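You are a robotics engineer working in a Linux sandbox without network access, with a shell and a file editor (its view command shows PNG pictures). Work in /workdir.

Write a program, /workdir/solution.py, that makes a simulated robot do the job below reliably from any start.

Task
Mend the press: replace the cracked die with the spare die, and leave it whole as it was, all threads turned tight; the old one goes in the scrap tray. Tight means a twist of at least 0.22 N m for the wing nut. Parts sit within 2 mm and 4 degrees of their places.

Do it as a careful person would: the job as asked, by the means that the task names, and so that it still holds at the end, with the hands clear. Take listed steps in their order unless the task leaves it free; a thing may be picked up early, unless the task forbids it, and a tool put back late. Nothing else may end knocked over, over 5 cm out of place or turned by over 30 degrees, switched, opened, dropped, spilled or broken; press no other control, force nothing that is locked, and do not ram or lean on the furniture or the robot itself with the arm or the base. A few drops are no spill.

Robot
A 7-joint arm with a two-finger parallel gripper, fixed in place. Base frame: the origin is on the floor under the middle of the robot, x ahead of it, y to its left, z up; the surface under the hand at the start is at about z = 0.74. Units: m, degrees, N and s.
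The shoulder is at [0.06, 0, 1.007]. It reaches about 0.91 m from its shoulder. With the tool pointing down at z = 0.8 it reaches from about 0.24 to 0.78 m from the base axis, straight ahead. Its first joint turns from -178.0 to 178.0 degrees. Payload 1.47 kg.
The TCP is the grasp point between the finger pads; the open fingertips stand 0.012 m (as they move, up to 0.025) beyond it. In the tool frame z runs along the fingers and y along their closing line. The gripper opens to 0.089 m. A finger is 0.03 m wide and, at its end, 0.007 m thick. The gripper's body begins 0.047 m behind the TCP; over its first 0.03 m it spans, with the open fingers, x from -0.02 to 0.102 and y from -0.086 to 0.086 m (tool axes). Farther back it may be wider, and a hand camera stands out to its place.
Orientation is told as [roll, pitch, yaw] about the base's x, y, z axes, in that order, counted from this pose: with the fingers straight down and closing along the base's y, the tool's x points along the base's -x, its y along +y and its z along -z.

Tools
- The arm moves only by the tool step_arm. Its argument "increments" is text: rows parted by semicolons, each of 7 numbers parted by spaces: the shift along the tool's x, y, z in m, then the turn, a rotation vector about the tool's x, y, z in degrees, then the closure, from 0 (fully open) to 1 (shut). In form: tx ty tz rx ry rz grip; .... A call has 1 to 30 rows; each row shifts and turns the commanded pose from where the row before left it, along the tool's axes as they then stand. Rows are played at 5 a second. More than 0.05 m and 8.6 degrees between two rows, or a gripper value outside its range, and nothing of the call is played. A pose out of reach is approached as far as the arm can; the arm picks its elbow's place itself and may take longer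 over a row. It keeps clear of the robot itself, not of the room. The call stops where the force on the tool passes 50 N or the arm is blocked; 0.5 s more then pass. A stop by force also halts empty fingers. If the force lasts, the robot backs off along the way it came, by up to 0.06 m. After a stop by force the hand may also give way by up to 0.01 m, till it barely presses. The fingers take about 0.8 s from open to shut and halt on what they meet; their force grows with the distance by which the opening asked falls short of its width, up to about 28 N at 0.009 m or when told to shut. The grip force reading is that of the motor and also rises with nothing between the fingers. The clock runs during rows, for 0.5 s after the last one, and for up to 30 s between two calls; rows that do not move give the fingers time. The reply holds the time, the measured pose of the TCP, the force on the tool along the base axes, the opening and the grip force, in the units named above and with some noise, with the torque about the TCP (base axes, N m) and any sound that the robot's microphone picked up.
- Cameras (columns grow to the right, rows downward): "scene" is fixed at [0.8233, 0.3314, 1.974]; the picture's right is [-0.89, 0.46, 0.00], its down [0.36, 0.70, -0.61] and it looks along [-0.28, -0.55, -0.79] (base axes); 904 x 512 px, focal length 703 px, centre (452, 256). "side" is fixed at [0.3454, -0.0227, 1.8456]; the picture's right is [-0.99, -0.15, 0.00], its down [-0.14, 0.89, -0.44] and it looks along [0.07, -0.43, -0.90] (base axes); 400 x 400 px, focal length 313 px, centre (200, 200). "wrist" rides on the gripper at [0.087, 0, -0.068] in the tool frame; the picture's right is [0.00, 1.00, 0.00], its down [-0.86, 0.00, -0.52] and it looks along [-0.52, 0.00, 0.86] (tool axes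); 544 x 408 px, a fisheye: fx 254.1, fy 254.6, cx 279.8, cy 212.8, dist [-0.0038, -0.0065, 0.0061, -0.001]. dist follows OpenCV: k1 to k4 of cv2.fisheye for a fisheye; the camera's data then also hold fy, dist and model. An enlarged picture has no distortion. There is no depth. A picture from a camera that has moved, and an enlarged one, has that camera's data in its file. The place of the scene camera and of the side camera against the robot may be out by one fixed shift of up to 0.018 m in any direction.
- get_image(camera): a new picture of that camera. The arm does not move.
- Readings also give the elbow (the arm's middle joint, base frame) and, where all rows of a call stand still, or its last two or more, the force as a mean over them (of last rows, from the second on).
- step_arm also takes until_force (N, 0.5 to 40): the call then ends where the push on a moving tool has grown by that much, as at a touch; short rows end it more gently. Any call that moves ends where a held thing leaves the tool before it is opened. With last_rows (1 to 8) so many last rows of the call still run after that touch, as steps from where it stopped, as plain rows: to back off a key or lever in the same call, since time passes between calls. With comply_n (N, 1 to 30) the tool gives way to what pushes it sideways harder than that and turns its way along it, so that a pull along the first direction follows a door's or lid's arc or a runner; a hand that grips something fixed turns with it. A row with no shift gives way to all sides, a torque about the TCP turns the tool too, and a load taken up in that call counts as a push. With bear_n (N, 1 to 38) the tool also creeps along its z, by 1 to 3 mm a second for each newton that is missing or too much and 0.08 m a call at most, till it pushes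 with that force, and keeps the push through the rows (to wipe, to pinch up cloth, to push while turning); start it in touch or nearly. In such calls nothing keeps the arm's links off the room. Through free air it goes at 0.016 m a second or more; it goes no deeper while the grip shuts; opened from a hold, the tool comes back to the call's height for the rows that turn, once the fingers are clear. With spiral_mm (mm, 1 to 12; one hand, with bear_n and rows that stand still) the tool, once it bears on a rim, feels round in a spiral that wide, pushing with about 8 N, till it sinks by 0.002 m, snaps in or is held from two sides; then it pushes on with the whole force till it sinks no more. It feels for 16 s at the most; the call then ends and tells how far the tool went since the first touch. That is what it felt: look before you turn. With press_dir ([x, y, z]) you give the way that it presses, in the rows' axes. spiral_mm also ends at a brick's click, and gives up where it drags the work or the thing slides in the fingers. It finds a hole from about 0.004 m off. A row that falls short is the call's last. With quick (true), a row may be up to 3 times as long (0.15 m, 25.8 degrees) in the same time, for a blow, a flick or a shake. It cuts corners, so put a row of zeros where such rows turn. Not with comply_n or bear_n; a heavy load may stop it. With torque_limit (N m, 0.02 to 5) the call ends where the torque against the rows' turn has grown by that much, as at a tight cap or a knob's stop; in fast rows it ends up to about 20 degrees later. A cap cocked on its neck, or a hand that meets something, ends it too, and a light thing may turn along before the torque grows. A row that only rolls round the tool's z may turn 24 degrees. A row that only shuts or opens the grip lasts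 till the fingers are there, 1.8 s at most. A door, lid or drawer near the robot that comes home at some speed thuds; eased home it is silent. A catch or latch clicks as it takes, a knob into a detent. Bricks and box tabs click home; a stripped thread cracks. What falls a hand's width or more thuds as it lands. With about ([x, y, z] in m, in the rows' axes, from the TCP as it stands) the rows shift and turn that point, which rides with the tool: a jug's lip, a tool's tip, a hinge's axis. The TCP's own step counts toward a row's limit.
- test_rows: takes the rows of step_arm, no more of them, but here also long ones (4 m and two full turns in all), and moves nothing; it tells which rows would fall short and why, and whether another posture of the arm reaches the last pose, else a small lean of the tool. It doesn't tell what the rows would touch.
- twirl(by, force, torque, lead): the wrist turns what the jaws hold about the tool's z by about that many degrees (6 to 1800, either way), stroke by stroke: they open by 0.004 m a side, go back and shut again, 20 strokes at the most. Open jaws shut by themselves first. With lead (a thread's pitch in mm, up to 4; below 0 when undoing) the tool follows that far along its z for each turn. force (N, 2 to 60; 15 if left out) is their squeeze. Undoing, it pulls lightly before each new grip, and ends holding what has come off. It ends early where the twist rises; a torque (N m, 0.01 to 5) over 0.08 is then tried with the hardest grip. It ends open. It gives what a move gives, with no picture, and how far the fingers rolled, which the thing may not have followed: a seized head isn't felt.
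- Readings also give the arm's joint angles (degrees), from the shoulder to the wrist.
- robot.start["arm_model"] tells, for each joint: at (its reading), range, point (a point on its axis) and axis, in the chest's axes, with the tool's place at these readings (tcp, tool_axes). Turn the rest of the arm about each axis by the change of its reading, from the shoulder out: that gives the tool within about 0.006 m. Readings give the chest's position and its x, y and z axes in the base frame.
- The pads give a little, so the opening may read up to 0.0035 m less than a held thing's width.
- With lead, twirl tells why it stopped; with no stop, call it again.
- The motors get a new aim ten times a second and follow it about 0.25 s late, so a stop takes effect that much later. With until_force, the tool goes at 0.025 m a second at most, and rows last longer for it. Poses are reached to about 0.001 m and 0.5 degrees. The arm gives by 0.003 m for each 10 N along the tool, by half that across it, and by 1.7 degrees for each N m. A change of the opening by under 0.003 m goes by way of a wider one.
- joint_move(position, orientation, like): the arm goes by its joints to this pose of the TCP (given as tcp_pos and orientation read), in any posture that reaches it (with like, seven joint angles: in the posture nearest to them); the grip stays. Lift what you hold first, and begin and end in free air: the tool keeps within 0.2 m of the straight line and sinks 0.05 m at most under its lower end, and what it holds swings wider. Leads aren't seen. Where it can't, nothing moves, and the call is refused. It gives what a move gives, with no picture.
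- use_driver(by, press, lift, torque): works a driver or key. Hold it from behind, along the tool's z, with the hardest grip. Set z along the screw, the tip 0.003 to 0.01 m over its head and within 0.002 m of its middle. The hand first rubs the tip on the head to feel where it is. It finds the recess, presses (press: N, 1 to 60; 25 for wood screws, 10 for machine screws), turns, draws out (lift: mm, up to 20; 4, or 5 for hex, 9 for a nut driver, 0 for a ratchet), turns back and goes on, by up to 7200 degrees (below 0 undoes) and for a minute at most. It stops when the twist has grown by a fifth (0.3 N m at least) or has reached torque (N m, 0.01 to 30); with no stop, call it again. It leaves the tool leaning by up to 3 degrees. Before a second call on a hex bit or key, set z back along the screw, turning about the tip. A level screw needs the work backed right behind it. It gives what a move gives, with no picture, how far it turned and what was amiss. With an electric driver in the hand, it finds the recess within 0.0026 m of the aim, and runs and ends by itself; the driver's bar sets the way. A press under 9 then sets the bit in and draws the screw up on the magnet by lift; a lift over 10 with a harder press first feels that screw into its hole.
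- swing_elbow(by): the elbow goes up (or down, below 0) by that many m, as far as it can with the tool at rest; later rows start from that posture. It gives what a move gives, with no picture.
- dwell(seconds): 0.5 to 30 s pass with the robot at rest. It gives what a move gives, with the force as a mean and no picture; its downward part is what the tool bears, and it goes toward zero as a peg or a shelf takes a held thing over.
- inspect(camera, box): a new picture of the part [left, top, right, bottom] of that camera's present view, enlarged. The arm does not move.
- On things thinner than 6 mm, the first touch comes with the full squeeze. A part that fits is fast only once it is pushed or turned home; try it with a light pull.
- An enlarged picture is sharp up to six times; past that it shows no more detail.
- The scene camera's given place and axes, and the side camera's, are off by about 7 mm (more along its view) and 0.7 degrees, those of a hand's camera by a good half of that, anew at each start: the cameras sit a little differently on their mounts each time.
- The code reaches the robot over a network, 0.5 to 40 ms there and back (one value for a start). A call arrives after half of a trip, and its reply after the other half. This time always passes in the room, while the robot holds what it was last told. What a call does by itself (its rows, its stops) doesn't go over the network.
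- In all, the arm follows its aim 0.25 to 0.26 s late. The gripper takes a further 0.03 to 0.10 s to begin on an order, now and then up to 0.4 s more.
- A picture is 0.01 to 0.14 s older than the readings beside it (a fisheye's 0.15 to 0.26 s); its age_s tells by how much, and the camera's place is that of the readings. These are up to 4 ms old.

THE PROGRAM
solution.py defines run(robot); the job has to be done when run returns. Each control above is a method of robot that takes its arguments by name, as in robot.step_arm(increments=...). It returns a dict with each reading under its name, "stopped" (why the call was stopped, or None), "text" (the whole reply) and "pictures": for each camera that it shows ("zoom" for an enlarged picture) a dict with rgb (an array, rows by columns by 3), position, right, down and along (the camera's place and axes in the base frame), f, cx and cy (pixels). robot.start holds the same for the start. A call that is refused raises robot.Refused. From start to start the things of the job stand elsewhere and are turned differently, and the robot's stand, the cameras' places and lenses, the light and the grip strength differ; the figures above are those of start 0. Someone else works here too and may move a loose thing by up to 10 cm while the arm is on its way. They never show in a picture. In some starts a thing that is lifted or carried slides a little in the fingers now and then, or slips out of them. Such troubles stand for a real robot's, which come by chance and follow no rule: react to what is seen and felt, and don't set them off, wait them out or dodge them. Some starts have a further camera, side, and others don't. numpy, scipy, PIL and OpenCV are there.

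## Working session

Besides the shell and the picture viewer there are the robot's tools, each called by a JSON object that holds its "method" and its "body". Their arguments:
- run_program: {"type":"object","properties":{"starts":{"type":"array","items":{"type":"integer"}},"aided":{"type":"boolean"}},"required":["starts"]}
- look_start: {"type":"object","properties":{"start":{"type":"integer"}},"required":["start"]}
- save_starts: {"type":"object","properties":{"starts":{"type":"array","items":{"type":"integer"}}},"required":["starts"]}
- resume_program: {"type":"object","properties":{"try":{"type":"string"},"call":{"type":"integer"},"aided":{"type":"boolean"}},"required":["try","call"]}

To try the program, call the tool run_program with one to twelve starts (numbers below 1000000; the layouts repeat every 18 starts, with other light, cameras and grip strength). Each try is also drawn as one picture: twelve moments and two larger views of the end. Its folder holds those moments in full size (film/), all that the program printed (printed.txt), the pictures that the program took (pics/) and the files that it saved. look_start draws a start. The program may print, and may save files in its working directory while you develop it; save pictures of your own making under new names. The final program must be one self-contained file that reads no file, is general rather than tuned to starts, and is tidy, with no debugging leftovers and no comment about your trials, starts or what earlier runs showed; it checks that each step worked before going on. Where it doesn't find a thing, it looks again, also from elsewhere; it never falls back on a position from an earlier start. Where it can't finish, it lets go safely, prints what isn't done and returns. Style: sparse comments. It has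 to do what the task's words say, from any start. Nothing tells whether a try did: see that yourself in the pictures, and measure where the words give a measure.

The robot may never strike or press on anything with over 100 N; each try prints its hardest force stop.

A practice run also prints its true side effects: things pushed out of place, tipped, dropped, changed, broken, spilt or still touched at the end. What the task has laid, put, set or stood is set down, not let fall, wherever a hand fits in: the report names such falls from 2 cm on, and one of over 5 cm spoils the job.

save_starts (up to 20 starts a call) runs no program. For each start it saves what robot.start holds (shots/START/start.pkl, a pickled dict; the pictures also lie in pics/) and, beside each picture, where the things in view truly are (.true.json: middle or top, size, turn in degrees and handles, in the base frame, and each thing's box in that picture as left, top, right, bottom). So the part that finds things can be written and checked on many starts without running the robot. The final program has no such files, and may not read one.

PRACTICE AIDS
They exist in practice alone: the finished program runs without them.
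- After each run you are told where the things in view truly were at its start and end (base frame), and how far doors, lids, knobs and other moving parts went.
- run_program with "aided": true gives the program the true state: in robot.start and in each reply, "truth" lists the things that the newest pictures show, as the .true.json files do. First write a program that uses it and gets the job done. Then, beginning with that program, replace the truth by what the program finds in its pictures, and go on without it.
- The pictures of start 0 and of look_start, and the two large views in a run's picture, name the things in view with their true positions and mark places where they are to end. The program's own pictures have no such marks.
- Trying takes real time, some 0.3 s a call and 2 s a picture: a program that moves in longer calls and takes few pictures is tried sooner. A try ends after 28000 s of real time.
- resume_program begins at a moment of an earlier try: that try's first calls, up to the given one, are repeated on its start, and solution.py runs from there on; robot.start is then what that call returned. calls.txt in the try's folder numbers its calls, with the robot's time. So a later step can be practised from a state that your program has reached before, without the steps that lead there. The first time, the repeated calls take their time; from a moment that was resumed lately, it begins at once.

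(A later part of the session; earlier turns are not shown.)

```bash
cd /workdir/dev; ls -la . src; wc -l src/*; cat src/a_geom.py src/b_parts.py src/b_hand.py
```

```text
.:
total 104
drwxr-xr-x 3 agent agent 4096 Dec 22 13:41 .
drwxr-xr-x 7 agent agent 4096 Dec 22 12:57 ..
-rw-r--r-- 1 agent agent 3174 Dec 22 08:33 aided.py
-rw-r--r-- 1 agent agent 3481 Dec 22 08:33 aided2.py
-rw-r--r-- 1 agent agent  764 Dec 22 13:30 build.py
-rw-r--r-- 1 agent agent 1368 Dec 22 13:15 dims.py
-rw-r--r-- 1 agent agent  256 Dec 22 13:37 env.py
-rw-r--r-- 1 agent agent 7064 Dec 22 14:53 hooks.py
-rwxr-xr-x 1 agent agent  314 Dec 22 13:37 lg.sh
-rw-r--r-- 1 agent agent 6372 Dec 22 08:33 lib0.py
-rw-r--r-- 1 agent agent 3239 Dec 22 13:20 models_p.py
-rw-r--r-- 1 agent agent  612 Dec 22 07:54 mont.py
-rw-r--r-- 1 agent agent  148 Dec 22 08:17 pp.sh
drwxr-xr-x 2 agent agent 4096 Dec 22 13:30 src
-rw-r--r-- 1 agent agent  285 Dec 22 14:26 sub.py
-rw-r--r-- 1 agent agent  624 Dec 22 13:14 t1.py
-rw-r--r-- 1 agent agent 1225 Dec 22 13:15 t2.py
-rw-r--r-- 1 agent agent 1021 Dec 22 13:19 t3.py
-rw-r--r-- 1 agent agent 1895 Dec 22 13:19 t4.py
-rw-r--r-- 1 agent agent 1772 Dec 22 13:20 t5.py
-rw-r--r-- 1 agent agent  839 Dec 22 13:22 t6.py
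-rw-r--r-- 1 agent agent  975 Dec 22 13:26 t7.py
-rw-r--r-- 1 agent agent 2280 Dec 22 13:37 tools.py

src:
total 80
drwxr-xr-x 2 agent agent  4096 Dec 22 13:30 .
drwxr-xr-x 3 agent agent  4096 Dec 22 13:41 ..
-rw-r--r-- 1 agent agent  6922 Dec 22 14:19 a_geom.py
-rw-r--r-- 1 agent agent  3005 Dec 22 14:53 b_hand.py
-rw-r--r-- 1 agent agent  2499 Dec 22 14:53 b_parts.py
-rw-r--r-- 1 agent agent 10271 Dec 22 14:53 c_vis.py
-rw-r--r-- 1 agent agent  7038 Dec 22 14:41 d_arm.py
-rw-r--r-- 1 agent agent 17235 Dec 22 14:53 e_cell.py
-rw-r--r-- 1 agent agent 15173 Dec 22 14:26 f_job.py
  186 src/a_geom.py
   60 src/b_hand.py
   60 src/b_parts.py
  187 src/c_vis.py
  141 src/d_arm.py
  314 src/e_cell.py
  342 src/f_job.py
 1290 total
"""Replace the cracked die of a pasta press with the spare one."""
from functools import cached_property, lru_cache
from itertools import product

import cv2
import numpy as np
from scipy.spatial.transform import Rotation

MM = 0.001
X, Y, Z = np.eye(3)
DOWN = np.diag([-1.0, 1.0, -1.0])


# ---------------------------------------------------------------- geometry

def pose(p=(0, 0, 0), R=np.eye(3)):
    T = np.eye(4)
    T[:3, :3], T[:3, 3] = R, p
    return T


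def spin(rotvec):
    return Rotation.from_rotvec(rotvec, degrees=True).as_matrix()


def rotvec(R):
    return Rotation.from_matrix(R).as_rotvec(degrees=True)


def apply(T, points):
    return points @ T[:3, :3].T + T[:3, 3]


def inv(T):
    return np.linalg.inv(T)


def norm(v):
    return np.linalg.norm(v, axis=-1)


def unit(v):
    return v / np.maximum(norm(v), 1e-12)[..., None]


def wrap(angle, period=360):
    return (angle + period / 2) % period - period / 2


def heading(v):
    return np.degrees(np.arctan2(v[1], v[0]))


def angle(a, b):
    return np.degrees(np.arctan2(norm(np.cross(a, b)), a @ b))


def shifted(T, by):
    return pose(T[:3, 3] + by, T[:3, :3])


def placed(p, R, point):
    """The pose with rotation R that brings a point of the body to p."""
    return pose(p - R @ point, R)


def level(v):
    return v * [1, 1, 0]


def upright(T, height=None):
    return pose([*T[:2, 3], T[2, 3] if height is None else height], spin(heading(T[:3, 0]) * Z))


def grid(reach, step):
    """Level offsets that fill a square."""
    ticks = np.arange(-round(reach / step), round(reach / step) + 1) * step
    return np.stack(np.meshgrid(ticks, ticks, [0.0]), -1).reshape(-1, 3)


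class Shape:
    """Convex solids, given in mm, with the edges that a camera can see on them."""
    SIDES = 16

    def __init__(self, spacing=2.0):
        self.spacing = spacing
        self.points, self.tangents, self.skin = np.zeros((3, 0, 3))
        self.cones, self.hulls = [], np.zeros((0, self.SIDES + 2, 4))

    def _edge(self, points, tangents):
        self.points = np.vstack([self.points, points * MM])
        self.tangents = np.vstack([self.tangents, np.broadcast_to(tangents, points.shape)])

    def _hull(self, normals, anchors):
        normals = unit(np.array(normals, float))
        planes = np.c_[normals, np.sum(normals * anchors, 1) * MM]
        self.hulls = np.vstack([self.hulls, np.resize(planes, (1, self.SIDES + 2, 4))])

    def _cover(self, a, b):
        self.skin = np.vstack([self.skin, np.linspace(a, b, 2 + int(norm(b - a).max() / 12)).reshape(-1, 3) * MM])

    def _steps(self, length, least=1):
        count = max(least, round(length / self.spacing))
        return (np.arange(count)[:, None] + 0.5) / count

    def line(self, a, b, trim=0.0):
        a, b = np.array(a, float), np.array(b, float)
        along, length = unit(b - a), norm(b - a) - 2 * trim
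        if length > 0:
            self._edge(a + along * (trim + length * self._steps(length)), along)
        return self

    def circle(self, centre, radius, R=np.eye(3)):
        turn = 2 * np.pi * self._steps(2 * np.pi * radius, 8)
        cos, sin = np.cos(turn), np.sin(turn)
        self._edge(centre + radius * (cos * R[:, 0] + sin * R[:, 1]), cos * R[:, 1] - sin * R[:, 0])
        return self

    def prism(self, outline, low, high, R=np.eye(3), trim=0.0, edges=3):
        """A counter-clockwise outline, drawn out along the third axis of R; edges=2 rounds its corners."""
        foot, top = (np.c_[outline, np.full(len(outline), h)] @ R.T for h in (low, high))
        sides = np.cross(np.roll(foot, -1, 0) - foot, R[:, 2])
        self._hull([*sides, -R[:, 2], R[:, 2]], [*foot, foot[0], top[0]])
        for i in range(len(foot)):
            for k, (a, b) in enumerate(((foot[i - 1], foot[i]), (top[i - 1], top[i]), (foot[i], top[i]))):
                self._cover(a, b)
                if k < edges:
                    self.line(a, b, trim)
        return self

    def box(self, xs, ys, zs, **options):
        return self.prism([(xs[0], ys[0]), (xs[1], ys[0]), (xs[1], ys[1]), (xs[0], ys[1])], *zs, **options)

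    def lathe(self, profile, rims=(), at=(0, 0, 0), R=np.eye(3)):
        """A turned body of (radius, height) pairs; rims lists the pairs that are sharp."""
        axis, turn = R[:, 2], 2 * np.pi * np.arange(self.SIDES)[:, None] / self.SIDES
        out = np.cos(turn) * R[:, 0] + np.sin(turn) * R[:, 1]
        for (r0, h0), (r1, h1) in zip(profile, profile[1:]):
            if h1 > h0:
                a, b = at + h0 * axis, at + h1 * axis
                self._hull([*(out * (h1 - h0) + axis * (r0 - r1)), -axis, axis], [*(a + 0.98 * r0 * out), a, b])
                self._cover(a + r0 * out, b + r1 * out)
                if h1 - h0 > 2.5:
                    self.cones.append((a * MM, b * MM, r0 * MM, r1 * MM, self._steps(h1 - h0, 2)))
        for i in rims:
            self.circle(at + profile[i][1] * axis, profile[i][0], R)
        return self

    def add(self, other, T):
        self._edge(apply(T, other.points) / MM, other.tangents @ T[:3, :3].T)
        self.skin = np.vstack([self.skin, apply(T, other.skin)])
        self.cones += [(apply(T, a), apply(T, b), *rest) for a, b, *rest in other.cones]
        normals = other.hulls[..., :3] @ T[:3, :3].T
        self.hulls = np.vstack([self.hulls, np.dstack([normals, other.hulls[..., 3] + normals @ T[:3, 3]])])
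        return self

    def distance(self, points):
        """About how far each point lies outside the solids."""
        return np.min([(points @ planes[:, :3].T - planes[:, 3]).max(1) for planes in self.hulls], 0)

    def hides(self, points, eye):
        hidden = np.zeros(len(points), bool)
        for planes in self.hulls:
            depth = planes[:, 3] - 0.15 * MM - points @ planes[:, :3].T
            rate = (eye - points) @ planes[:, :3].T + 1e-12
            enter = np.where(rate < 0, depth / rate, 0).max(1)
            hidden |= np.maximum(enter, 0) < np.where(rate > 0, depth / rate, 1).min(1)
        return hidden

    def edges(self, eye):
        """Points and tangents of the edges and outlines that are seen from eye."""
        points, tangents = [self.points], [self.tangents]
        for a, b, r0, r1, steps in self.cones:
            axis = unit(b - a)
            height = (eye - a) @ axis
            out = eye - a - height * axis
            cos = (r0 + (r1 - r0) * height / norm(b - a)) / max(norm(out), 1e-9)
            for side in (-1, 1) if abs(cos) < 0.9 else ():
                ray = cos * unit(out) + side * np.sqrt(1 - cos ** 2) * np.cross(axis, unit(out))
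                run = b - a + (r1 - r0) * ray
                points.append(a + r0 * ray + steps * run)
                tangents.append(np.tile(unit(run), (len(steps), 1)))
        points, tangents = np.vstack(points), np.vstack(tangents)
        seen = ~self.hides(points, eye)
        return points[seen], tangents[seen]

# ------------------------------------------------------------------- parts

STUD_X, SHELF_Z, BARREL_Z, BRIDGE_Z, NUT_Z, STUD_Z = 60, 72, 78, 166, 178, 191
PRESS_TOP, PITCH = 243.9 * MM, 1.25 * MM


def stand_shape():
    shape = Shape(4).box((-95.2, 95.2), (-60.2, 60.2), (0, 7), trim=5)
    shape.box((-78, 78), (-34, 34), (60, SHELF_Z), trim=1)
    shape.add(Shape(2).circle(SHELF_Z * Z, 17.45), pose())
    for x in (-STUD_X, STUD_X):
        shape.lathe([(3.95, SHELF_Z), (3.95, NUT_Z)], at=x * X)
        shape.add(Shape(1).lathe([(3.95, NUT_Z), (3.95, STUD_Z - 3), (3, STUD_Z - 1.8), (2.9, STUD_Z)], [3], at=x * X), pose())
    return shape


def die_shape():
    shape = Shape(1.5).lathe([(17, -8), (17, 0), (23, 0), (23, 13), (21.85, 14)], [0, 2, 4])
    for radius, count in ((0, 1), (6.5, 6), (13, 12)):
        for k in range(count):
            shape.circle(spin(360 / count * k * Z) @ X * radius + 14 * Z, 1.37)
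    return shape


def barrel_shape():
    profile = [(27, 0), (27, 11.3), (24, 14), (24, 80), (25.55, 80), (25.55, 88)]
    return Shape(2).lathe(profile, [0, 1, 2, 5]).circle(88 * Z, 21)


def bridge_shape():
    shape = Shape(2).box((-75, 75), (-14.95, 14.95), (0, 12), trim=1)
    shape.lathe([(20.3, -18), (20.3, -8), (5.85, -8), (5.85, 0)], [0, 1])
    shape.lathe([(13.85, 12), (13.85, 24.5), (12.3, 26), (5.85, 26), (5.85, 61), (8.8, 61), (8.8, 77.5), (7.3, 79)], [0])
    handle = [(3.95, 9), (3.95, 20), (6.85, 20), (8.85, 44), (7.85, 55), (6.3, 56)]
    for side in (-1, 1):
        shape.add(Shape(1).circle(side * STUD_X * X + 12 * Z, 4.5), pose())
        shape.lathe(handle, [2], at=70.2 * Z, R=spin(90 * side * X))
    return shape


def nut_shape():
    shape = Shape(1).lathe([(8.85, 0), (7.4, 11.1)], [0, 1]).circle(11.1 * Z, 4.3)
    wing = [(6.5, 2.6), (18, 8.1), (19.1, 10), (19.5, 18.7), (18.6, 20.8), (16.7, 21.7), (12.3, 21.3), (10.6, 20), (6.5, 11)]
    for side in (np.eye(3), spin(180 * Z)):
        shape.prism(wing, -1.95, 1.95, side @ spin(90 * X), edges=2)
        for corner in ((16.2, 0, 10.4), (16.5, 0, 18.7)):
            shape.add(Shape(0.5).lathe([(3, -1.5), (3, 1.5)], at=side @ corner, R=spin(90 * X)), pose())
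    return shape


def tray_shape():
    shape = Shape(4)
    for k in range(4):
        side = spin(90 * k * Z)
        shape.box((-60, 60), (57, 60), (0, 29), R=side, edges=0)
        for y, z in ((60, 29), (57, 29), (60, 1), (56.7, 4)):
            shape.line(side @ [-50, y, z], side @ [50, y, z])
    return shape


def tip_length(opening):
    """How far the fingertips stand beyond the TCP."""
    return np.interp(opening / MM, [15, 27, 44, 62, 75, 89], [24.4, 24.6, 23.5, 20.7, 17.2, 12]) * MM


@lru_cache(maxsize=None)
def hand_shape(opening_mm, whole=False):
    gap, tip = opening_mm / 2, tip_length(opening_mm * MM) / MM
    shape = Shape().box((-30, 30), (-53, 53), (-100, -47), edges=0)
    for side in (np.eye(3), spin(180 * Z)):
        shape.box((-16.5, 16.5), (gap, gap + 7.5), (tip - 50, tip), R=side, edges=0)
        shape.box((-16.5, 16.5), (gap, gap + 15), (tip - 50, tip - 15), R=side, edges=0)
        knuckle = [(gap, -82), (gap + 45, -82), (gap + 45, tip - 60), (gap + 20, tip - 35), (gap, tip - 35)]
        shape.prism(knuckle, -17, 17, side @ np.array([Y, Z, X]).T, edges=0)
    if whole:
        shape.box((0, 112), (-16, 16), (-130, -62), edges=0).box((-57, 0), (-20, 20), (-150, -82), edges=0)
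        shape.lathe([(50, -260), (42, -150), (38, -65)])
    return shape


class Part:
    """A thing of the job. Its origin lies on its axis, foot above its lowest point; it is yellowish from tan upward.

    holds lists (height of the contact, closing axis or None if it is round, width, depths of the fingertips).
    entry is how far it sinks into the press on the way to its seat. All are given in mm.
    """

    def __init__(self, name, shape, symmetry, holds=(), seat=(0, 0, 0), entry=0, tan=-np.inf):
        self.name, self.shape, self.symmetry, self.holds = name, shape, symmetry, holds
        self.seat, self.entry = pose(np.array(seat) * MM), entry * MM
        self.tan = shape.skin[shape.skin[:, 2] >= tan * MM]
        low, high = shape.skin.min(0), shape.skin.max(0)
        self.foot, self.middle = -low[2], (low + high) / 2
        self.radius = norm(shape.skin - self.middle).max()
        self.pose = self.seat

    def centre(self, T=None):
        return apply(self.pose if T is None else T, self.middle)

    def skin(self, T=None):
        return apply(self.pose if T is None else T, self.shape.skin)

    def resting(self, p, R):
        """The pose with rotation R that has the part's middle over p and its lowest point level with p."""
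        T = placed(p, R, self.middle)
        return shifted(T, (p[2] - self.skin(T)[:, 2].min()) * Z)

    def turns(self, T):
        """The poses in which the part looks just as in T."""
        return [T @ pose(R=spin(a * Z)) for a in np.arange(0, 360, self.symmetry or 15)]

    def like(self, T):
        """Of the poses that look like T, the one that is turned least from the last known."""
        return min(self.turns(T), key=lambda turned: norm(rotvec(turned[:3, :3].T @ self.pose[:3, :3])))

    def attitudes(self, tilts, step):
        for tilt in tilts:
            ways = np.linspace(0, 360, max(1, round(360 * np.sin(np.radians(tilt)) / step)), endpoint=False)
            for way, yaw in product(ways, np.arange(0, self.symmetry or 1, step)):
                yield spin(tilt * spin(way * Z) @ X) @ spin(yaw * Z)
```

```bash
cd /workdir/dev; cat src/c_vis.py src/d_arm.py
```

```text
# ------------------------------------------------------------------ vision

class View:
    """A picture with its lens and its place; a wrist picture also knows the hand."""

    def __init__(self, picture, tool=None, opening=None):
        self.lens, self.rgb, self.tool, self.opening = picture, np.asarray(picture["rgb"]), tool, opening
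        axes = np.array([picture[k] for k in ("right", "down", "along")]).T
        self.camera = pose(picture["position"], Rotation.from_matrix(axes).as_matrix())
        self.maps = {}

    @cached_property
    def slopes(self):
        tone = cv2.GaussianBlur(np.sqrt(self.rgb.astype(np.float32) + 8), (0, 0), 0.9)
        return [cv2.Sobel(tone, cv2.CV_32F, i, 1 - i, scale=1 / 8) for i in (1, 0)]

    @cached_property
    def tint(self):
        """Hue, saturation and brightness on scales that suit wood."""
        tone = np.log(cv2.GaussianBlur(self.rgb.astype(np.float32), (0, 0), 1.5) + 10)
        return tone @ np.float32([[1, -2, 1], [1, 0, -1], [0, 1, 0]]).T

    @property
    def eye(self):
        return self.camera[:3, 3]

    @property
    def size(self):
        return np.array(self.rgb.shape[1::-1])

    def project(self, points, camera=None):
        lens = self.lens
        q = apply(inv(self.camera if camera is None else camera), points)
        scale = 1 / np.maximum(q[..., 2], 1e-4)
        if lens.get("model") == "fisheye":
            off = np.maximum(norm(q[..., :2]), 1e-9)
            ray = np.arctan2(off, q[..., 2])
            scale = ray * np.polyval([*lens["dist"][::-1], 1], ray ** 2) / off
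        return q[..., :2] * scale[..., None] * [lens["f"], lens.get("fy", lens["f"])] + [lens["cx"], lens["cy"]]

    def pixels(self, points):
        return np.clip(np.rint(self.project(points)), 0, self.size - 1).astype(int)

    def tint_at(self, points):
        pixels = self.pixels(points)
        return self.tint[pixels[..., 1], pixels[..., 0]]

    def pixel_size(self, point):
        across = unit(np.cross(point - self.eye, self.camera[:3, 1]))
        return MM / norm(self.project(point + across * MM) - self.project(point))

    def covered(self, points, others=()):
        """Which points are out of the picture, or behind the fingers or other (shape, pose) pairs."""
        pixels = self.project(points)
        hidden = np.any((pixels < 3) | (pixels > self.size - 4), -1) | (unit(points - self.eye) @ self.camera[:3, 2] < 0.52)
        hand = [] if self.tool is None else [(hand_shape(round(self.opening / MM) * (self.opening > 0.008)), self.tool)]
        for shape, T in [*others, *hand]:
            hidden |= shape.hides(apply(inv(T), points), apply(inv(T), self.eye))
        return hidden

    def outlines(self, clouds):
        """A mask of the pixels within the outlines of some clouds of points."""
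        mask = np.zeros(self.rgb.shape[:2], np.uint8)
        for points in filter(len, clouds):
            cv2.fillConvexPoly(mask, cv2.convexHull(np.int32(self.pixels(points))), 1)
        return cv2.dilate(mask, np.ones((5, 5))) > 0

    def edges(self, shape, T, others=()):
        points, tangents = shape.edges(apply(inv(T), self.eye))
        seen = ~self.covered(apply(T, points), others)
        seen &= norm(np.cross(tangents @ T[:3, :3].T, unit(apply(T, points) - self.eye))) > 0.25
        return points[seen], tangents[seen]

    def trace(self, points, tangents, T):
        """Pixels and unit normals of edge points."""
        pixels = self.project(apply(T, points))
        along = unit(self.project(apply(T, points + tangents * 0.2 * MM)) - pixels)
        return pixels, along[:, ::-1] * [1, -1]

    def match(self, pixels, normals, reach):
        """Offset to the likeliest edge along each normal, and how clear it is (0 to 1)."""
        steps = np.arange(-reach - 1, reach + 1.1, 0.5)
        along = normals[:, ::-1] * [-1, 1]
        spots = (pixels[:, None] + steps[:, None] * normals[:, None]).astype(np.float32)
        gx, gy = (np.mean([cv2.remap(g, spots + np.float32(k * along[:, None]), None, cv2.INTER_LINEAR)
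                           for k in (-1.5, 0, 1.5)], 0) for g in self.slopes)
        across, lengthwise = (norm(gx * v[:, :1, None] + gy * v[:, 1:, None]) for v in (normals, along))
        before, here, after = across[:, :-2], across[:, 1:-1], across[:, 2:]
        strength = np.maximum(here - 1.5 * lengthwise[:, 1:-1], 0) * (here >= before) * (here > after)
        clear = strength ** 2 / (strength ** 2 + 0.2 ** 2)
        best = np.arange(len(pixels)), np.argmax(strength ** 0.5 * np.exp(-(steps[1:-1] / reach) ** 2), 1)
        bend = np.minimum(before[best] - 2 * here[best] + after[best], -1e-6)
        return steps[1:-1][best[1]] + np.clip(0.25 * (before[best] - after[best]) / bend, -0.3, 0.3), clear[best]

    def edge_maps(self, slack):
        """For eight directions, how near each pixel is to an edge that faces that way."""
        if slack not in self.maps:
            (gx, gy), maps = self.slopes, []
            disc = cv2.getStructuringElement(cv2.MORPH_ELLIPSE, (2 * slack - 1, 2 * slack - 1))
            for turn in np.arange(8) * np.pi / 8:
                cos, sin = np.float32([np.cos(turn), np.sin(turn)])
                strength = np.maximum(norm(gx * cos + gy * sin) - 1.5 * norm(gy * cos - gx * sin), 0) ** 2
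                maps.append(cv2.GaussianBlur(cv2.dilate(strength / (strength + 0.4 ** 2), disc), (0, 0), slack / 2))
            self.maps[slack] = np.array(maps)
        return self.maps[slack]


def scan(view, shape, starts, offsets, step):
    """Slide each start pose over the offsets. Returns (score, pose) for each start, the best first."""
    maps = view.edge_maps(int(np.clip(round(0.5 * step / view.pixel_size(starts[0][:3, 3])), 1, 12)))
    found = []
    for T in starts:
        points, tangents = view.edges(shape, T)
        if len(points) >= 30:
            some = np.linspace(0, len(points) - 1, min(len(points), 150)).astype(int)
            normals = view.trace(points[some], tangents[some], T)[1]
            ways = np.rint(heading(normals.T) / 22.5).astype(int) % 8
            pixels = view.pixels(apply(T, points[some]) + offsets[:, None])
            scores = maps[ways, pixels[..., 1], pixels[..., 0]].sum(1) / (len(some) + 15)
            found.append((scores.max(), shifted(T, offsets[scores.argmax()])))
    return sorted(found, key=lambda pair: -pair[0])


def search(view, shape, starts, offsets, step, spread, others=(), axes=np.eye(3), tries=5):
    """Scan, then fit the best few. Returns the best pose and its share of edges found."""
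    reach = float(np.clip(step / view.pixel_size(starts[0][:3, 3]), 3, 16))
    fits = [fit([view], shape, T, spread, others, np.geomspace(reach, 2, 3), axes)
            for _, T in scan(view, shape, starts, offsets, step)[:tries]]
    return max(fits, key=lambda pair: pair[1], default=(starts[0], 0.0))


def locate(views, shape, starts, offsets, step, spread, others, tries):
    """Scan in the first view, find the distance in the others, and fit in all of them."""
    main, reach = views[0], float(np.clip(step / views[0].pixel_size(starts[0][:3, 3]), 4, 20))
    fits = [fit([main], shape, T, spread, others, np.geomspace(reach, 3, 3))
            for _, T in scan(main, shape, starts, offsets, step)[:tries]]
    found = []
    for T, _ in sorted(fits, key=lambda pair: -pair[1])[:tries // 8 + 1]:
        depths = np.arange(-12, 13)[:, None] * step / 2 * unit(T[:3, 3] - main.eye) * (spread[2] > 1)
        for view in views[1:]:
            found += [fit(views, shape, moved, spread, others, (12, 8, 5, 3, 2)) for _, moved in scan(view, shape, [T], depths, step / 2)]
    return max(found, key=lambda pair: pair[1], default=(starts[0], 0.0))


def nudged(T, change, axes):
    """T moved by six numbers: a shift in mm and a turn in degrees, along the given axes."""
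    return pose(T[:3, 3] + axes @ change[:3] * MM, spin(axes @ change[3:]) @ T[:3, :3])


def fit(views, shape, start, spread, others=(), reaches=(8, 5, 3, 2), axes=np.eye(3), mount_spread=None):
    """Pull a shape onto the edges in the views. Returns its pose and the share of edges found.

    spread tells how far the pose may stray; with mount_spread the camera's mount is fitted too.
    """
    prior = np.maximum([*spread, *([] if mount_spread is None else mount_spread)], 1e-4)
    change, cameras = np.zeros(len(prior)), [view.camera for view in views]

    def camera(i, c):
        return cameras[i] if mount_spread is None else cameras[i] @ nudged(pose(), c[6:], np.eye(3))

    for reach in reaches:
        samples = [view.edges(shape, nudged(start, change[:6], axes), others) for view in views]
        used = [i for i, (points, _) in enumerate(samples) if len(points)]
        if sum(len(points) for points, _ in samples) < 25:
            return start, 0.0
        for _ in range(3):
            rates, offsets, clear, ways = [], [], [], []
            for i in used:
                pixels, normals = views[i].trace(*samples[i], nudged(start, change[:6], axes))
                found = views[i].match(pixels, normals, reach)
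                moved = [views[i].project(apply(nudged(start, c[:6], axes), samples[i][0]), camera(i, c))
                         for c in change + 0.01 * np.eye(len(change))]
                rates.append(np.sum((np.array(moved) - pixels) * normals, -1).T / 0.01)
                offsets.append(found[0])
                clear.append(found[1])
                ways.extend(np.rint(heading(normals.T) / 45).astype(int) % 4)
            rates, offsets, clear = np.vstack(rates), np.concatenate(offsets), np.concatenate(clear)
            step = np.zeros(len(change))
            for scale in (1.0, 0.6, 0.35, 0.35):
                weighted = rates.T * clear / (1 + ((offsets - rates @ step) / (scale * reach)) ** 2) ** 2 / 4
                step = np.linalg.solve(weighted @ rates + np.diag(prior ** -2), weighted @ offsets - change / prior ** 2)
            change = change + step
            for i, view in enumerate(views):
                view.camera = camera(i, change)
    found, weights = clear * np.exp(-((offsets - rates @ step) / 1.8) ** 2), (np.bincount(ways)[ways] + 5) ** -0.7
    return nudged(start, change[:6], axes), float(weights @ found / (weights.sum() + 0.3))


# --------------------------------------------------------------------- arm

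class Trouble(Exception):
    """A step did not work out."""


class Arm:
    FULL_OPENING = 0.0889
    GRAIN = np.repeat([0.0001, 0.01], 3)  # the arm rounds each row to this

    def __init__(self, robot):
        self.robot, self.model = robot, robot.start["arm_model"]
        self.chest = np.array(robot.start["chest position"])
        self.shoulder = self.chest + self.model["point"][1]
        self.read(robot.start)
        self.aim = self.tool
        self.set_fingers(self.opening)
        self.wide = View(robot.start["pictures"]["wrist"], self.tool, self.opening)
        self.mount = self.nominal_mount = inv(self.tool) @ self.wide.camera

    def read(self, reply):
        self.reply, self.opening = reply, reply["opening"]
        self.tool = pose(reply["tcp_pos"], Rotation.from_euler("xyz", reply["orientation"], degrees=True).as_matrix() @ DOWN)

    def joints(self, goal):
        """Joint angles for a tool pose, with the elbow on top, or None if it is out of reach."""
        model, way = self.model, heading(goal[:3, 3] - self.shoulder)
        q = np.array([way, 10, 0, 100, 0, 80, wrap(way - heading(goal[:3, 0]))])
        for _ in range(25):
            link, axes, points = pose(self.chest), [], []
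            for axis, point, turn in zip(np.array(model["axis"]), np.array(model["point"]), q - model["at"]):
                axes.append(link[:3, :3] @ axis)
                points.append(apply(link, point))
                link = link @ placed(point, spin(axis * turn), point)
            tool = link @ pose(model["tcp"], np.array(model["tool_axes"]).T)
            error = np.r_[goal[:3, 3] - tool[:3, 3], 0.3 * np.radians(rotvec(goal[:3, :3] @ tool[:3, :3].T))]
            if norm(error) < 0.5 * MM:
                q[6] = wrap(q[6])
                low, high = np.array(model["range"]).T
                return q if np.all((q > low + 6) & (q < high - 6)) and q[3] > 40 else None
            rates = np.c_[np.cross(axes, tool[:3, 3] - np.array(points)), 0.3 * np.array(axes)].T * [1, 1, 0, 1, 1, 1, 1]
            q = q + np.clip(np.degrees(rates.T @ np.linalg.solve(rates @ rates.T + 1e-4 * np.eye(6), error)), -25, 25)
        return None

    def above(self, T, height):
        """T raised to a height, and drawn toward the shoulder as far as the reach demands."""
        T = shifted(T, max(height - T[2, 3], 0) * Z)
        for back in np.arange(0, 0.3, 0.01):
            goal = shifted(T, back * unit(level(self.shoulder - T[:3, 3])))
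            if self.joints(goal) is not None:
                return goal
        return None

    def row(self, shift=(0, 0, 0), turn=(0, 0, 0)):
        return [*shift, *turn, self.closure]

    def play(self, rows, **options):
        """Play rows. Returns True if a touch or twist that was asked for ended them."""
        for first in range(0, len(rows), 30):
            batch, start = np.array(rows[first:first + 30]), self.aim
            batch[:, :6] = np.diff(np.rint(batch[:, :6].cumsum(0) / self.GRAIN), axis=0, prepend=0) * self.GRAIN
            text = "; ".join(" ".join(f"{value:.4f}" for value in row) for row in batch)
            self.read(self.robot.step_arm(increments=text, **options))
            for row in batch:
                self.aim = self.aim @ pose(row[:3], spin(row[3:6]))
            stopped = self.reply["stopped"]
            if stopped and "until_force" in options:
                way = unit(self.aim[:3, 3] - start[:3, 3])
                self.aim = shifted(self.aim, way * (way @ (self.tool[:3, 3] - self.aim[:3, 3])))
            elif stopped or "bear_n" in options:
                self.aim = self.tool
            if stopped:
                if not options or "left" in stopped:
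                    self.aim = self.tool
                    raise Trouble(stopped)
                return True
        return False

    def line(self, goal, step=0.03):
        shift, R = goal[:3, 3] - self.aim[:3, 3], self.aim[:3, :3]
        turn = rotvec(R.T @ goal[:3, :3])
        count = int(max(norm(shift) / step, norm(turn) / 8)) + 1
        return [self.row((R @ spin(turn * i / count)).T @ shift / count, turn / count) for i in range(count)]

    def move(self, goal, step=0.03, rest=0):
        self.play(self.line(goal, step) + [self.row()] * rest)
        if norm(self.tool[:3, 3] - goal[:3, 3]) > 0.01 or norm(rotvec(self.tool[:3, :3].T @ goal[:3, :3])) > 4:
            self.aim = self.tool
            raise Trouble("the arm fell short of its aim")

    def feel(self, goal, force, step=0.002):
        """Move until the push has grown by force. Returns True on a touch."""
        return self.play(self.line(goal, step), until_force=force)

    def settle(self, goal, within=0.4 * MM):
        """Creep up on a pose by the readings, since a single move misses it by a little."""
        for _ in range(3):
            shift, turn = goal[:3, 3] - self.tool[:3, 3], rotvec(goal[:3, :3] @ self.tool[:3, :3].T)
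            if norm(shift * [1, 1, 0.4]) < within and norm(turn) < within / MM:
                break
            self.move(pose(self.aim[:3, 3] + 0.5 * shift, spin(0.5 * turn) @ self.aim[:3, :3]), rest=1)

    def jump(self, goal):
        """Go through free air by the joints, which keeps the elbow on top."""
        orientation = Rotation.from_matrix(goal[:3, :3] @ DOWN).as_euler("xyz", degrees=True)
        try:
            self.read(self.robot.joint_move(position=goal[:3, 3].tolist(), orientation=orientation.tolist(),
                                            like=self.joints(goal).tolist()))
        except self.robot.Refused:
            return self.move(goal)
        self.aim = self.tool if self.reply["stopped"] else goal
        if self.reply["stopped"]:
            raise Trouble(self.reply["stopped"])

    def set_fingers(self, opening):
        self.closure = float(np.clip(1 - opening / self.FULL_OPENING, 0, 1))

    def fingers(self, opening):
        self.set_fingers(opening)
        self.play([self.row()] * 2)

    def rest(self, seconds=0.5):
        self.read(self.robot.dwell(seconds=seconds))

    def look(self, points=None):
        """A wrist picture; with points, enlarged so that they fill it."""
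        if points is None:
            picture = self.robot.get_image(camera="wrist")["pictures"]["wrist"]
        else:
            size = self.wide.size
            pixels = np.clip(self.wide.project(points, self.tool @ self.mount), 0, size)
            half = np.clip(np.ptp(pixels, axis=0).max() / 2 + 4, 85, size.min() / 2 - 1)
            middle = np.clip((pixels.min(0) + pixels.max(0)) / 2, half, size - half)
            box = [int(value) for value in (*(middle - half), *(middle + half))]
            picture = self.robot.inspect(camera="wrist", box=box)["pictures"]["zoom"]
        view = View(picture, opening=self.opening)
        view.tool = pose(self.tool[:3, 3], view.camera[:3, :3] @ self.nominal_mount[:3, :3].T)
        view.camera = view.tool @ self.mount
        return view
```

```bash
cd /workdir/dev; cat src/e_cell.py
```

```text
# ------------------------------------------------------------ the work place

TABLE_HEIGHT, TRAY_FLOOR = 0.74, 0.004
SEEN = 0.5

# How far a fit may stray: shifts in mm, then turns in degrees.
STANDING = (6, 6, 0.03, 0.03, 0.03, 8)
LOOSE = (8, 8, 8, 10, 10, 10)
FIRM = (0.3, 0.3, 0.02, 0.03, 0.03, 0.5)
SLID = (4, 1, 4, 2, 8, 4)


def peaks(values, points, apart, least, count):
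    """The points with the highest values, kept apart from each other."""
    found = []
    while len(found) < count and values.max(initial=least) > least:
        found.append(points[values.argmax()])
        values = values * (norm(points - found[-1]) > apart)
    return found


def smooth(values, cells):
    side = round(len(values) ** 0.5)
    return cv2.blur(np.float32(values).reshape(side, side), (cells, cells)).ravel()


class Cell:
    """Knows where things are, and looks for them."""

    def __init__(self, robot):
        self.robot, self.arm, self.table = robot, Arm(robot), TABLE_HEIGHT
        die, nut = die_shape(), nut_shape()
        self.stand = Part("press", stand_shape(), 180, tan=np.inf)
        self.tray = Part("scrap tray", tray_shape(), 90, tan=np.inf)
        self.cracked, self.spare = (Part(name, die, 60, [(7, None, 46, (9, 3.8))], (0, 0, SHELF_Z), 8)
                                    for name in ("cracked die", "spare die"))
        holds = [(84, None, 51, (18, 8)), (58, None, 48, (12,))]
        self.barrel = Part("barrel", barrel_shape(), 0, holds, (0, 0, BARREL_Z), 8)
        holds = [(70, X, 18, (9, 5)), (6, Y, 30, (6,))]
        self.bridge = Part("bridge", bridge_shape(), 180, holds, (0, 0, BRIDGE_Z), 25, tan=60)
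        holds = [(18, Y, 4, (3.5,)), (14.5, X, 38.5, (5, 2))]
        self.nuts = [Part(name, nut, 180, holds, (x, 0, NUT_Z), 13)
                     for name, x in (("first wing nut", -STUD_X), ("second wing nut", STUD_X))]
        self.mounted = [self.cracked, self.barrel, self.bridge, *self.nuts]
        self.parts = [self.stand, self.tray, self.spare, *self.mounted]
        self.missing = {part: None for part in self.parts[:3]}  # with the place where each was lost
        self.held = self.in_hand = self.wood = None
        self.survey = []

    def known(self, *but):
        hidden = [*but, *self.missing, *(self.mounted if self.stand in self.missing else [])]
        return [part for part in self.parts if part not in hidden]

    def others(self, *but):
        return [(part.shape, part.pose) for part in self.known(*but)]

    def seat(self, part):
        return self.stand.pose @ part.seat

    def on_table(self, p):
        return level(p) + self.table * Z

    def stands(self, part):
        return angle(part.pose[:3, 2], Z) < 5 and abs(part.pose[2, 3] - part.foot - self.table) < 0.003

    def move_press(self, T):
        for part in (*self.mounted, self.stand):
            part.pose = T @ inv(self.stand.pose) @ part.pose

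    def travel(self, goal):
        """Go to a tool pose, over the top of everything unless it is close by."""
        arm = self.arm
        if norm(level(goal[:3, 3] - arm.aim[:3, 3])) > 0.02 or norm(rotvec(goal[:3, :3].T @ arm.aim[:3, :3])) > 12:
            top = max([self.table + 0.2] + [part.skin()[:, 2].max() for part in self.known(self.held)])
            load = np.vstack([hand_shape(0, True).skin, *([self.held.skin(self.in_hand)] if self.held else [])])
            below = max(-(load @ T[2, :3]).min() for T in (arm.aim, goal))
            start, end = (arm.above(T, top + below + 0.03) for T in (arm.aim, goal))
            if end is None:
                raise Trouble("a place is out of reach")
            if start is not None and start[2, 3] > arm.aim[2, 3] + MM:
                arm.move(start)
            arm.jump(end)
        arm.move(goal, rest=1)

    def view_from(self, target, distance, roll=0, tilt=0, side=0, slant=14):
        """Bring the camera to a distance from the target, with the last joint at about roll."""
        arm = self.arm
        R = spin((heading(target - arm.shoulder) + 180 - roll) * Z) @ DOWN @ spin(tilt * Y)
        eye = target - distance * R @ spin(-slant * Y) @ Z + side * R[:, 1]
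        goal = arm.above(placed(eye, R, arm.mount[:3, 3]), self.table + 0.3)
        if goal is None:
            raise Trouble("a viewpoint is out of reach")
        self.travel(goal)

    def look_at(self, *parts, margin=0.01):
        if self.held:
            self.held.pose = self.arm.tool @ self.in_hand
        points = np.vstack([part.skin()[::3] for part in parts])
        return self.arm.look(np.vstack([points + margin * way for way in (X, -X, Y, -Y)]))

    # The press and the camera's mount

    def green_spots(self, views):
        points = self.on_table(self.arm.shoulder) + 0.03 * Z + grid(0.8, 0.01)
        green = sum((view.tint_at(points)[:, :2].sum(1) < -0.5) & ~view.covered(points) for view in views)
        return peaks(smooth(green, 13) * (norm(level(points - self.arm.shoulder)) < 0.8), points, 0.12, 0.15, 3)

    def press_guesses(self):
        arm, start = self.arm, self.robot.start["pictures"]
        yield from self.green_spots([arm.wide] + [View(start[name]) for name in start if name != "wrist"])
        first = heading(arm.wide.tool[:3, 3] - arm.shoulder)
        for way in np.clip(first + np.array([0, 45, -45, 90, -90, 135]), -110, 110):
            self.view_from(self.on_table(arm.shoulder) + spin(way * Z) @ X * 0.5, 0.5)
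            yield from self.green_spots([arm.look()])

    def find_press(self):
        press = Shape()
        for part in (self.stand, *self.mounted):
            if part not in self.nuts:
                press.add(part.shape, part.seat)
        for guess in self.press_guesses():
            self.view_from(self.on_table(guess), 0.45)
            view = self.arm.look()
            starts = [pose(self.on_table(guess), spin(yaw * Z)) for yaw in range(0, 180, 5)]
            T, score = search(view, press, starts, grid(0.07, 0.004), 0.004, (10, 10, 10, 0.5, 0.5, 5))
            if score > 0.35 and self.calibrate(press, upright(self.stand.like(T)), view):
                return
        raise Trouble("the press was not found")

    def calibrate(self, press, T, first):
        """Fit the press and the mount of the camera together, in views from all round."""
        arm, wide, close = self.arm, [first], []
        for roll, tilt, side in ((-120, 0, 0.04), (0, 25, -0.04), (120, 0, -0.03)):
            self.view_from(T[:3, 3] + 0.12 * Z, 0.29, roll, tilt, side, 26)
            wide.append(arm.look())
            close.append(arm.look(apply(T, press.skin)))
        spread, mount_spread = (20, 20, 20, 0.03, 0.03, 5), (8, 8, 8, 0.6, 0.6, 0.6)
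        T, _ = fit(wide, press, T, spread, reaches=(14, 9, 6, 3), mount_spread=mount_spread)
        for view in close:
            view.camera = view.tool @ inv(first.tool) @ first.camera
        T, score = fit(close, press, T, spread, reaches=(6, 4, 2.5, 2), mount_spread=mount_spread)
        if score < 0.55:
            return False
        arm.mount, self.table = inv(close[0].tool) @ close[0].camera, T[2, 3]
        self.move_press(upright(T))
        del self.missing[self.stand]
        if self.bridge in self.mounted:
            self.feel_height()
        for view in wide:
            view.camera = view.tool @ arm.mount
        ring = self.stand.pose[:3, 3] + grid(0.22, 0.01)
        self.wood = np.median(np.vstack([view.tint_at(ring[~view.covered(ring, self.others())]) for view in wide]), 0)
        for view in wide:
            self.remember(view)
        return True

    def feel_height(self):
        """Touch the top of the bridge, as the camera judges heights less well than the rest."""
        arm, top = self.arm, apply(self.stand.pose, PRESS_TOP * Z)
        goal = pose(top + tip_length(0) * Z, spin((heading(top - arm.shoulder) + 180) * Z) @ DOWN)
        arm.fingers(0)
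        self.travel(shifted(goal, 0.012 * Z))
        error = (arm.tool[2, 3] - goal[2, 3]) * Z if arm.feel(shifted(goal, -0.008 * Z), 2) else 0 * Z
        arm.move(shifted(goal, 0.02 * Z))
        arm.mount, self.table = shifted(arm.mount, -error), self.table + error[2]
        self.move_press(shifted(self.stand.pose, error))

    # Free room

    def bare(self, tint):
        off = tint - self.wood
        return np.all((off > [-0.045, -0.18, -0.7]) & (off < [0.045, 0.3, 0.5]), -1)

    def remember(self, view):
        """Keep a wide view with the pixels whose rays are free down to the table or a known thing."""
        free = self.bare(view.tint) | view.outlines(part.skin() for part in self.known())
        self.survey.append((view, cv2.medianBlur(np.uint8(free), 7) > 0))

    def unseen(self, points):
        """Which points no view has shown to be free air."""
        unseen = np.ones(len(points), bool)
        for view, free in self.survey:
            pixels = view.pixels(points)
            unseen &= ~free[pixels[:, 1], pixels[:, 0]] | (pixels % (view.size - 1) == 0).any(1)
        return unseen

    def free_spots(self, part, count):
        """Places on the table near the press that leave room round the part."""
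        points = self.on_table(self.stand.pose[:3, 3]) + grid(0.45, 0.01)
        table = np.any([self.bare(view.tint_at(points)) & ~view.covered(points) for view, _ in self.survey], 0)
        gap = np.ones(len(points))
        for other in self.known(part):
            outline = cv2.convexHull(np.float32(other.skin()[:, :2] / MM))
            away = -np.array([cv2.pointPolygonTest(outline, tuple(p / MM), True) for p in points[:, :2]]) * MM
            table |= away < 0.03
            gap = np.minimum(gap, away - (0.03 if other in (self.stand, self.tray, self.spare) else 0))
        side = round(len(points) ** 0.5)
        edge = cv2.distanceTransform(np.uint8(smooth(table, 5) > 0.6).reshape(side, side), cv2.DIST_L2, 5).ravel() * 0.01
        size, out = norm(level(part.shape.skin)).max(), norm(level(points - self.arm.shoulder))
        worth = (1 - norm(level(points - self.stand.pose[:3, 3])) - 3 * np.maximum(0.05 + size - gap, 0)
                 - 2 * np.maximum(0.09 + size - edge, 0) - 2 * np.maximum(out - 0.58, 0))
        return peaks(worth * (np.minimum(gap, edge) > size + 0.01) * (out > 0.3) * (out < 0.66), points, 0.04, 0, count)

    # Single things

    def sight(self, part, view=None, spread=STANDING):
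        """Measure a thing close to where it should be. Returns whether it is there."""
        view, others = view or self.look_at(part), self.others(part)
        T, score = fit([view], part.shape, part.pose, spread, others)
        if score < 0.62:
            yaws = np.arange(0, part.symmetry or 1, 6) if part in self.nuts else np.arange(-18, 19, 3)
            starts = [placed(part.centre(), spin(yaw * Z) @ part.pose[:3, :3], part.middle) for yaw in yaws]
            T, score = max((T, score), search(view, part.shape, starts, grid(0.012, 0.001), 0.0015, spread, others),
                           key=lambda pair: pair[1])
        if score > SEEN and part is self.stand:
            self.move_press(upright(T, self.table))
        elif score > SEEN:
            part.pose = part.like(T)
        return score > SEEN

    def sight_held(self, view):
        """Measure how the held part sits in the fingers. The further it seems to have slid, the more proof is asked."""
        part, axes = self.held, view.tool[:3, :3]
        others, start = self.others(part), view.tool @ self.in_hand
        fits = [(*fit([view], part.shape, start, FIRM, others, axes=axes), 0),
                (*fit([view], part.shape, start, SLID, others, (14, 8, 5, 3, 2), axes), 0.06)]
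        if max(score for _, score, _ in fits) < 0.6:
            pads = apply(view.tool, 0.016 * Z)
            starts = [placed(pads, spin(a * axes[:, 1]), pads) @ start for a in range(-32, 33, 4)]
            offsets = grid(0.012, 0.001)[:, [0, 2, 1]] @ axes.T
            fits.append((*search(view, part.shape, starts, offsets, 0.0015, SLID, others, axes), 0.15))
        T, score, _ = max(fits, key=lambda found: found[1] - found[2])
        if score > 0.4:
            part.pose, self.in_hand = T, inv(view.tool) @ T
        return score > 0.4

    def blobs(self, part, view, layers):
        """For the points of some level grids, how much something new and of the part's size stands out there."""
        off, bare = view.tint - self.wood, self.bare(view.tint)
        known = view.outlines(other.skin() for other in self.known(part))
        tan = view.outlines(apply(other.pose, other.tan) for other in self.known(part))
        sharp = cv2.dilate(norm(np.dstack(view.slopes)), np.ones((17, 17))) > 1
        red, yellow = off[..., 0] > 0.3, (off[..., 0] < -0.08) & (off[..., 1] > -0.15)
        odd = red & ~known if part is self.tray else np.where(known, yellow & ~tan, ~bare & sharp & ~red)
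        room = (bare | known | red) & ~odd
        cells = 31 if part is self.tray else min(2 * int(part.radius / 0.005) + 1, 15)
        found = []
        for points in layers:
            u, v = view.pixels(points).T
            ring = (9 * smooth(room[v, u], 3 * cells) - smooth(room[v, u], cells)) / 8
            found.append(smooth(odd[v, u], cells) * ring ** 2)
        return np.concatenate(found)

    def likely_places(self, part, views, around, reach):
        """Where the part may rest, on the table or on another thing; the likeliest first."""
        heights = np.arange(0.012, 0.02 if part is self.tray else 0.24, 0.012)
        layers = [self.on_table(around) + height * Z + grid(0.42, 0.004) for height in heights]
        blobs = np.array([self.blobs(part, view, layers) for view in views])
        some = blobs.max(0) > 0.12
        points, blobs = np.vstack(layers)[some], blobs[:, some]
        gap = np.min([points[:, 2] - self.table] + [shape.distance(apply(inv(T), points)) for shape, T in self.others(part)], 0)
        borne = (gap > 0) & (gap < 0.6 * part.radius + 0.006)
        points, blobs = points[borne], blobs[:, borne]
        seen = ~np.array([view.covered(points, self.others(part)) for view in views])
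        weight = (np.sqrt(np.maximum(blobs, 0)) * seen).sum(0) / (seen.sum(0) + 1)
        return peaks(weight / (1 + 0.5 * (norm(level(points - around)) / reach) ** 3), points, 0.02 + part.radius, 0.12, 2)

    def close_views(self, part, p):
        views, size = [], part.radius + 0.03
        for roll in (-120, 0, 120):
            self.view_from(p, 0.3, roll, slant=22)
            views.append(self.arm.look(np.vstack([p + size * way * np.eye(3) for way in (1, -1)])))
        return views

    def recognise(self, part, p, views):
        """The pose that fits best round a place, with its score. Upright on the table is tried first."""
        others, step = self.others(part), part.radius / 8
        views = sorted(views, key=lambda view: view.covered(p + grid(part.radius, step), others).mean())
        offsets, found = grid(0.012 + 0.6 * part.radius, step / 2), [(part.pose, 0)]
        low = p[2] < self.table + 1.2 * part.radius
        if low:
            starts = [part.resting(self.on_table(p), R) for R in part.attitudes([0], 5)]
            found.append(locate(views, part.shape, starts, offsets, step / 2, STANDING, others, 8))
        if part.holds and found[-1][1] < 0.62:
            starts = [placed(p, R, part.middle) for R in part.attitudes(range(0, 181, 15), 15)]
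            if low:
                starts = [part.resting(self.on_table(p), T[:3, :3]) for T in starts]
            found.append(locate(views, part.shape, starts, grid(0.012 + 0.6 * part.radius, step), step, LOOSE, others, 60))
        T, score = max(found, key=lambda pair: pair[1])
        taken = any(other.shape is part.shape and norm(other.centre() - part.centre(T)) < 0.01 for other in self.known(part))
        return T, 0 if taken else score

    def find(self, part):
        """Look for a missing thing from several sides, first near where it was lost and then all round the press."""
        press, lost = self.stand.pose[:3, 3], self.missing[part]
        around, reach = (press, 0.35) if lost is None else (lost, 0.14)
        targets = [around] * (1 if lost is None else 2) + [press + spin(way * Z) @ X * 0.25 for way in range(0, 360, 60)]
        views, tried = [view for view, _ in self.survey] if lost is None else [], []
        for i, target in enumerate([around] * (lost is None) + targets):
            for roll in () if lost is None and i == 0 else (-110, 40) if i % 2 else (110, -40):
                self.view_from(self.on_table(target), 0.42, roll)
                views.append(self.arm.look())
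            for p in self.likely_places(part, views[-4:], target, reach if i < 1 else 0.3):
                if all(norm(p - before) > 0.02 for before in tried):
                    tried.append(p)
                    T, score = self.recognise(part, p, self.close_views(part, p))
                    if score > SEEN:
                        part.pose = part.like(T)
                        if self.stands(part):
                            part.pose = upright(part.pose, self.table + part.foot)
                        del self.missing[part]
                        return self.remember(self.arm.look())
        raise Trouble(f"the {part.name} was not found")
```

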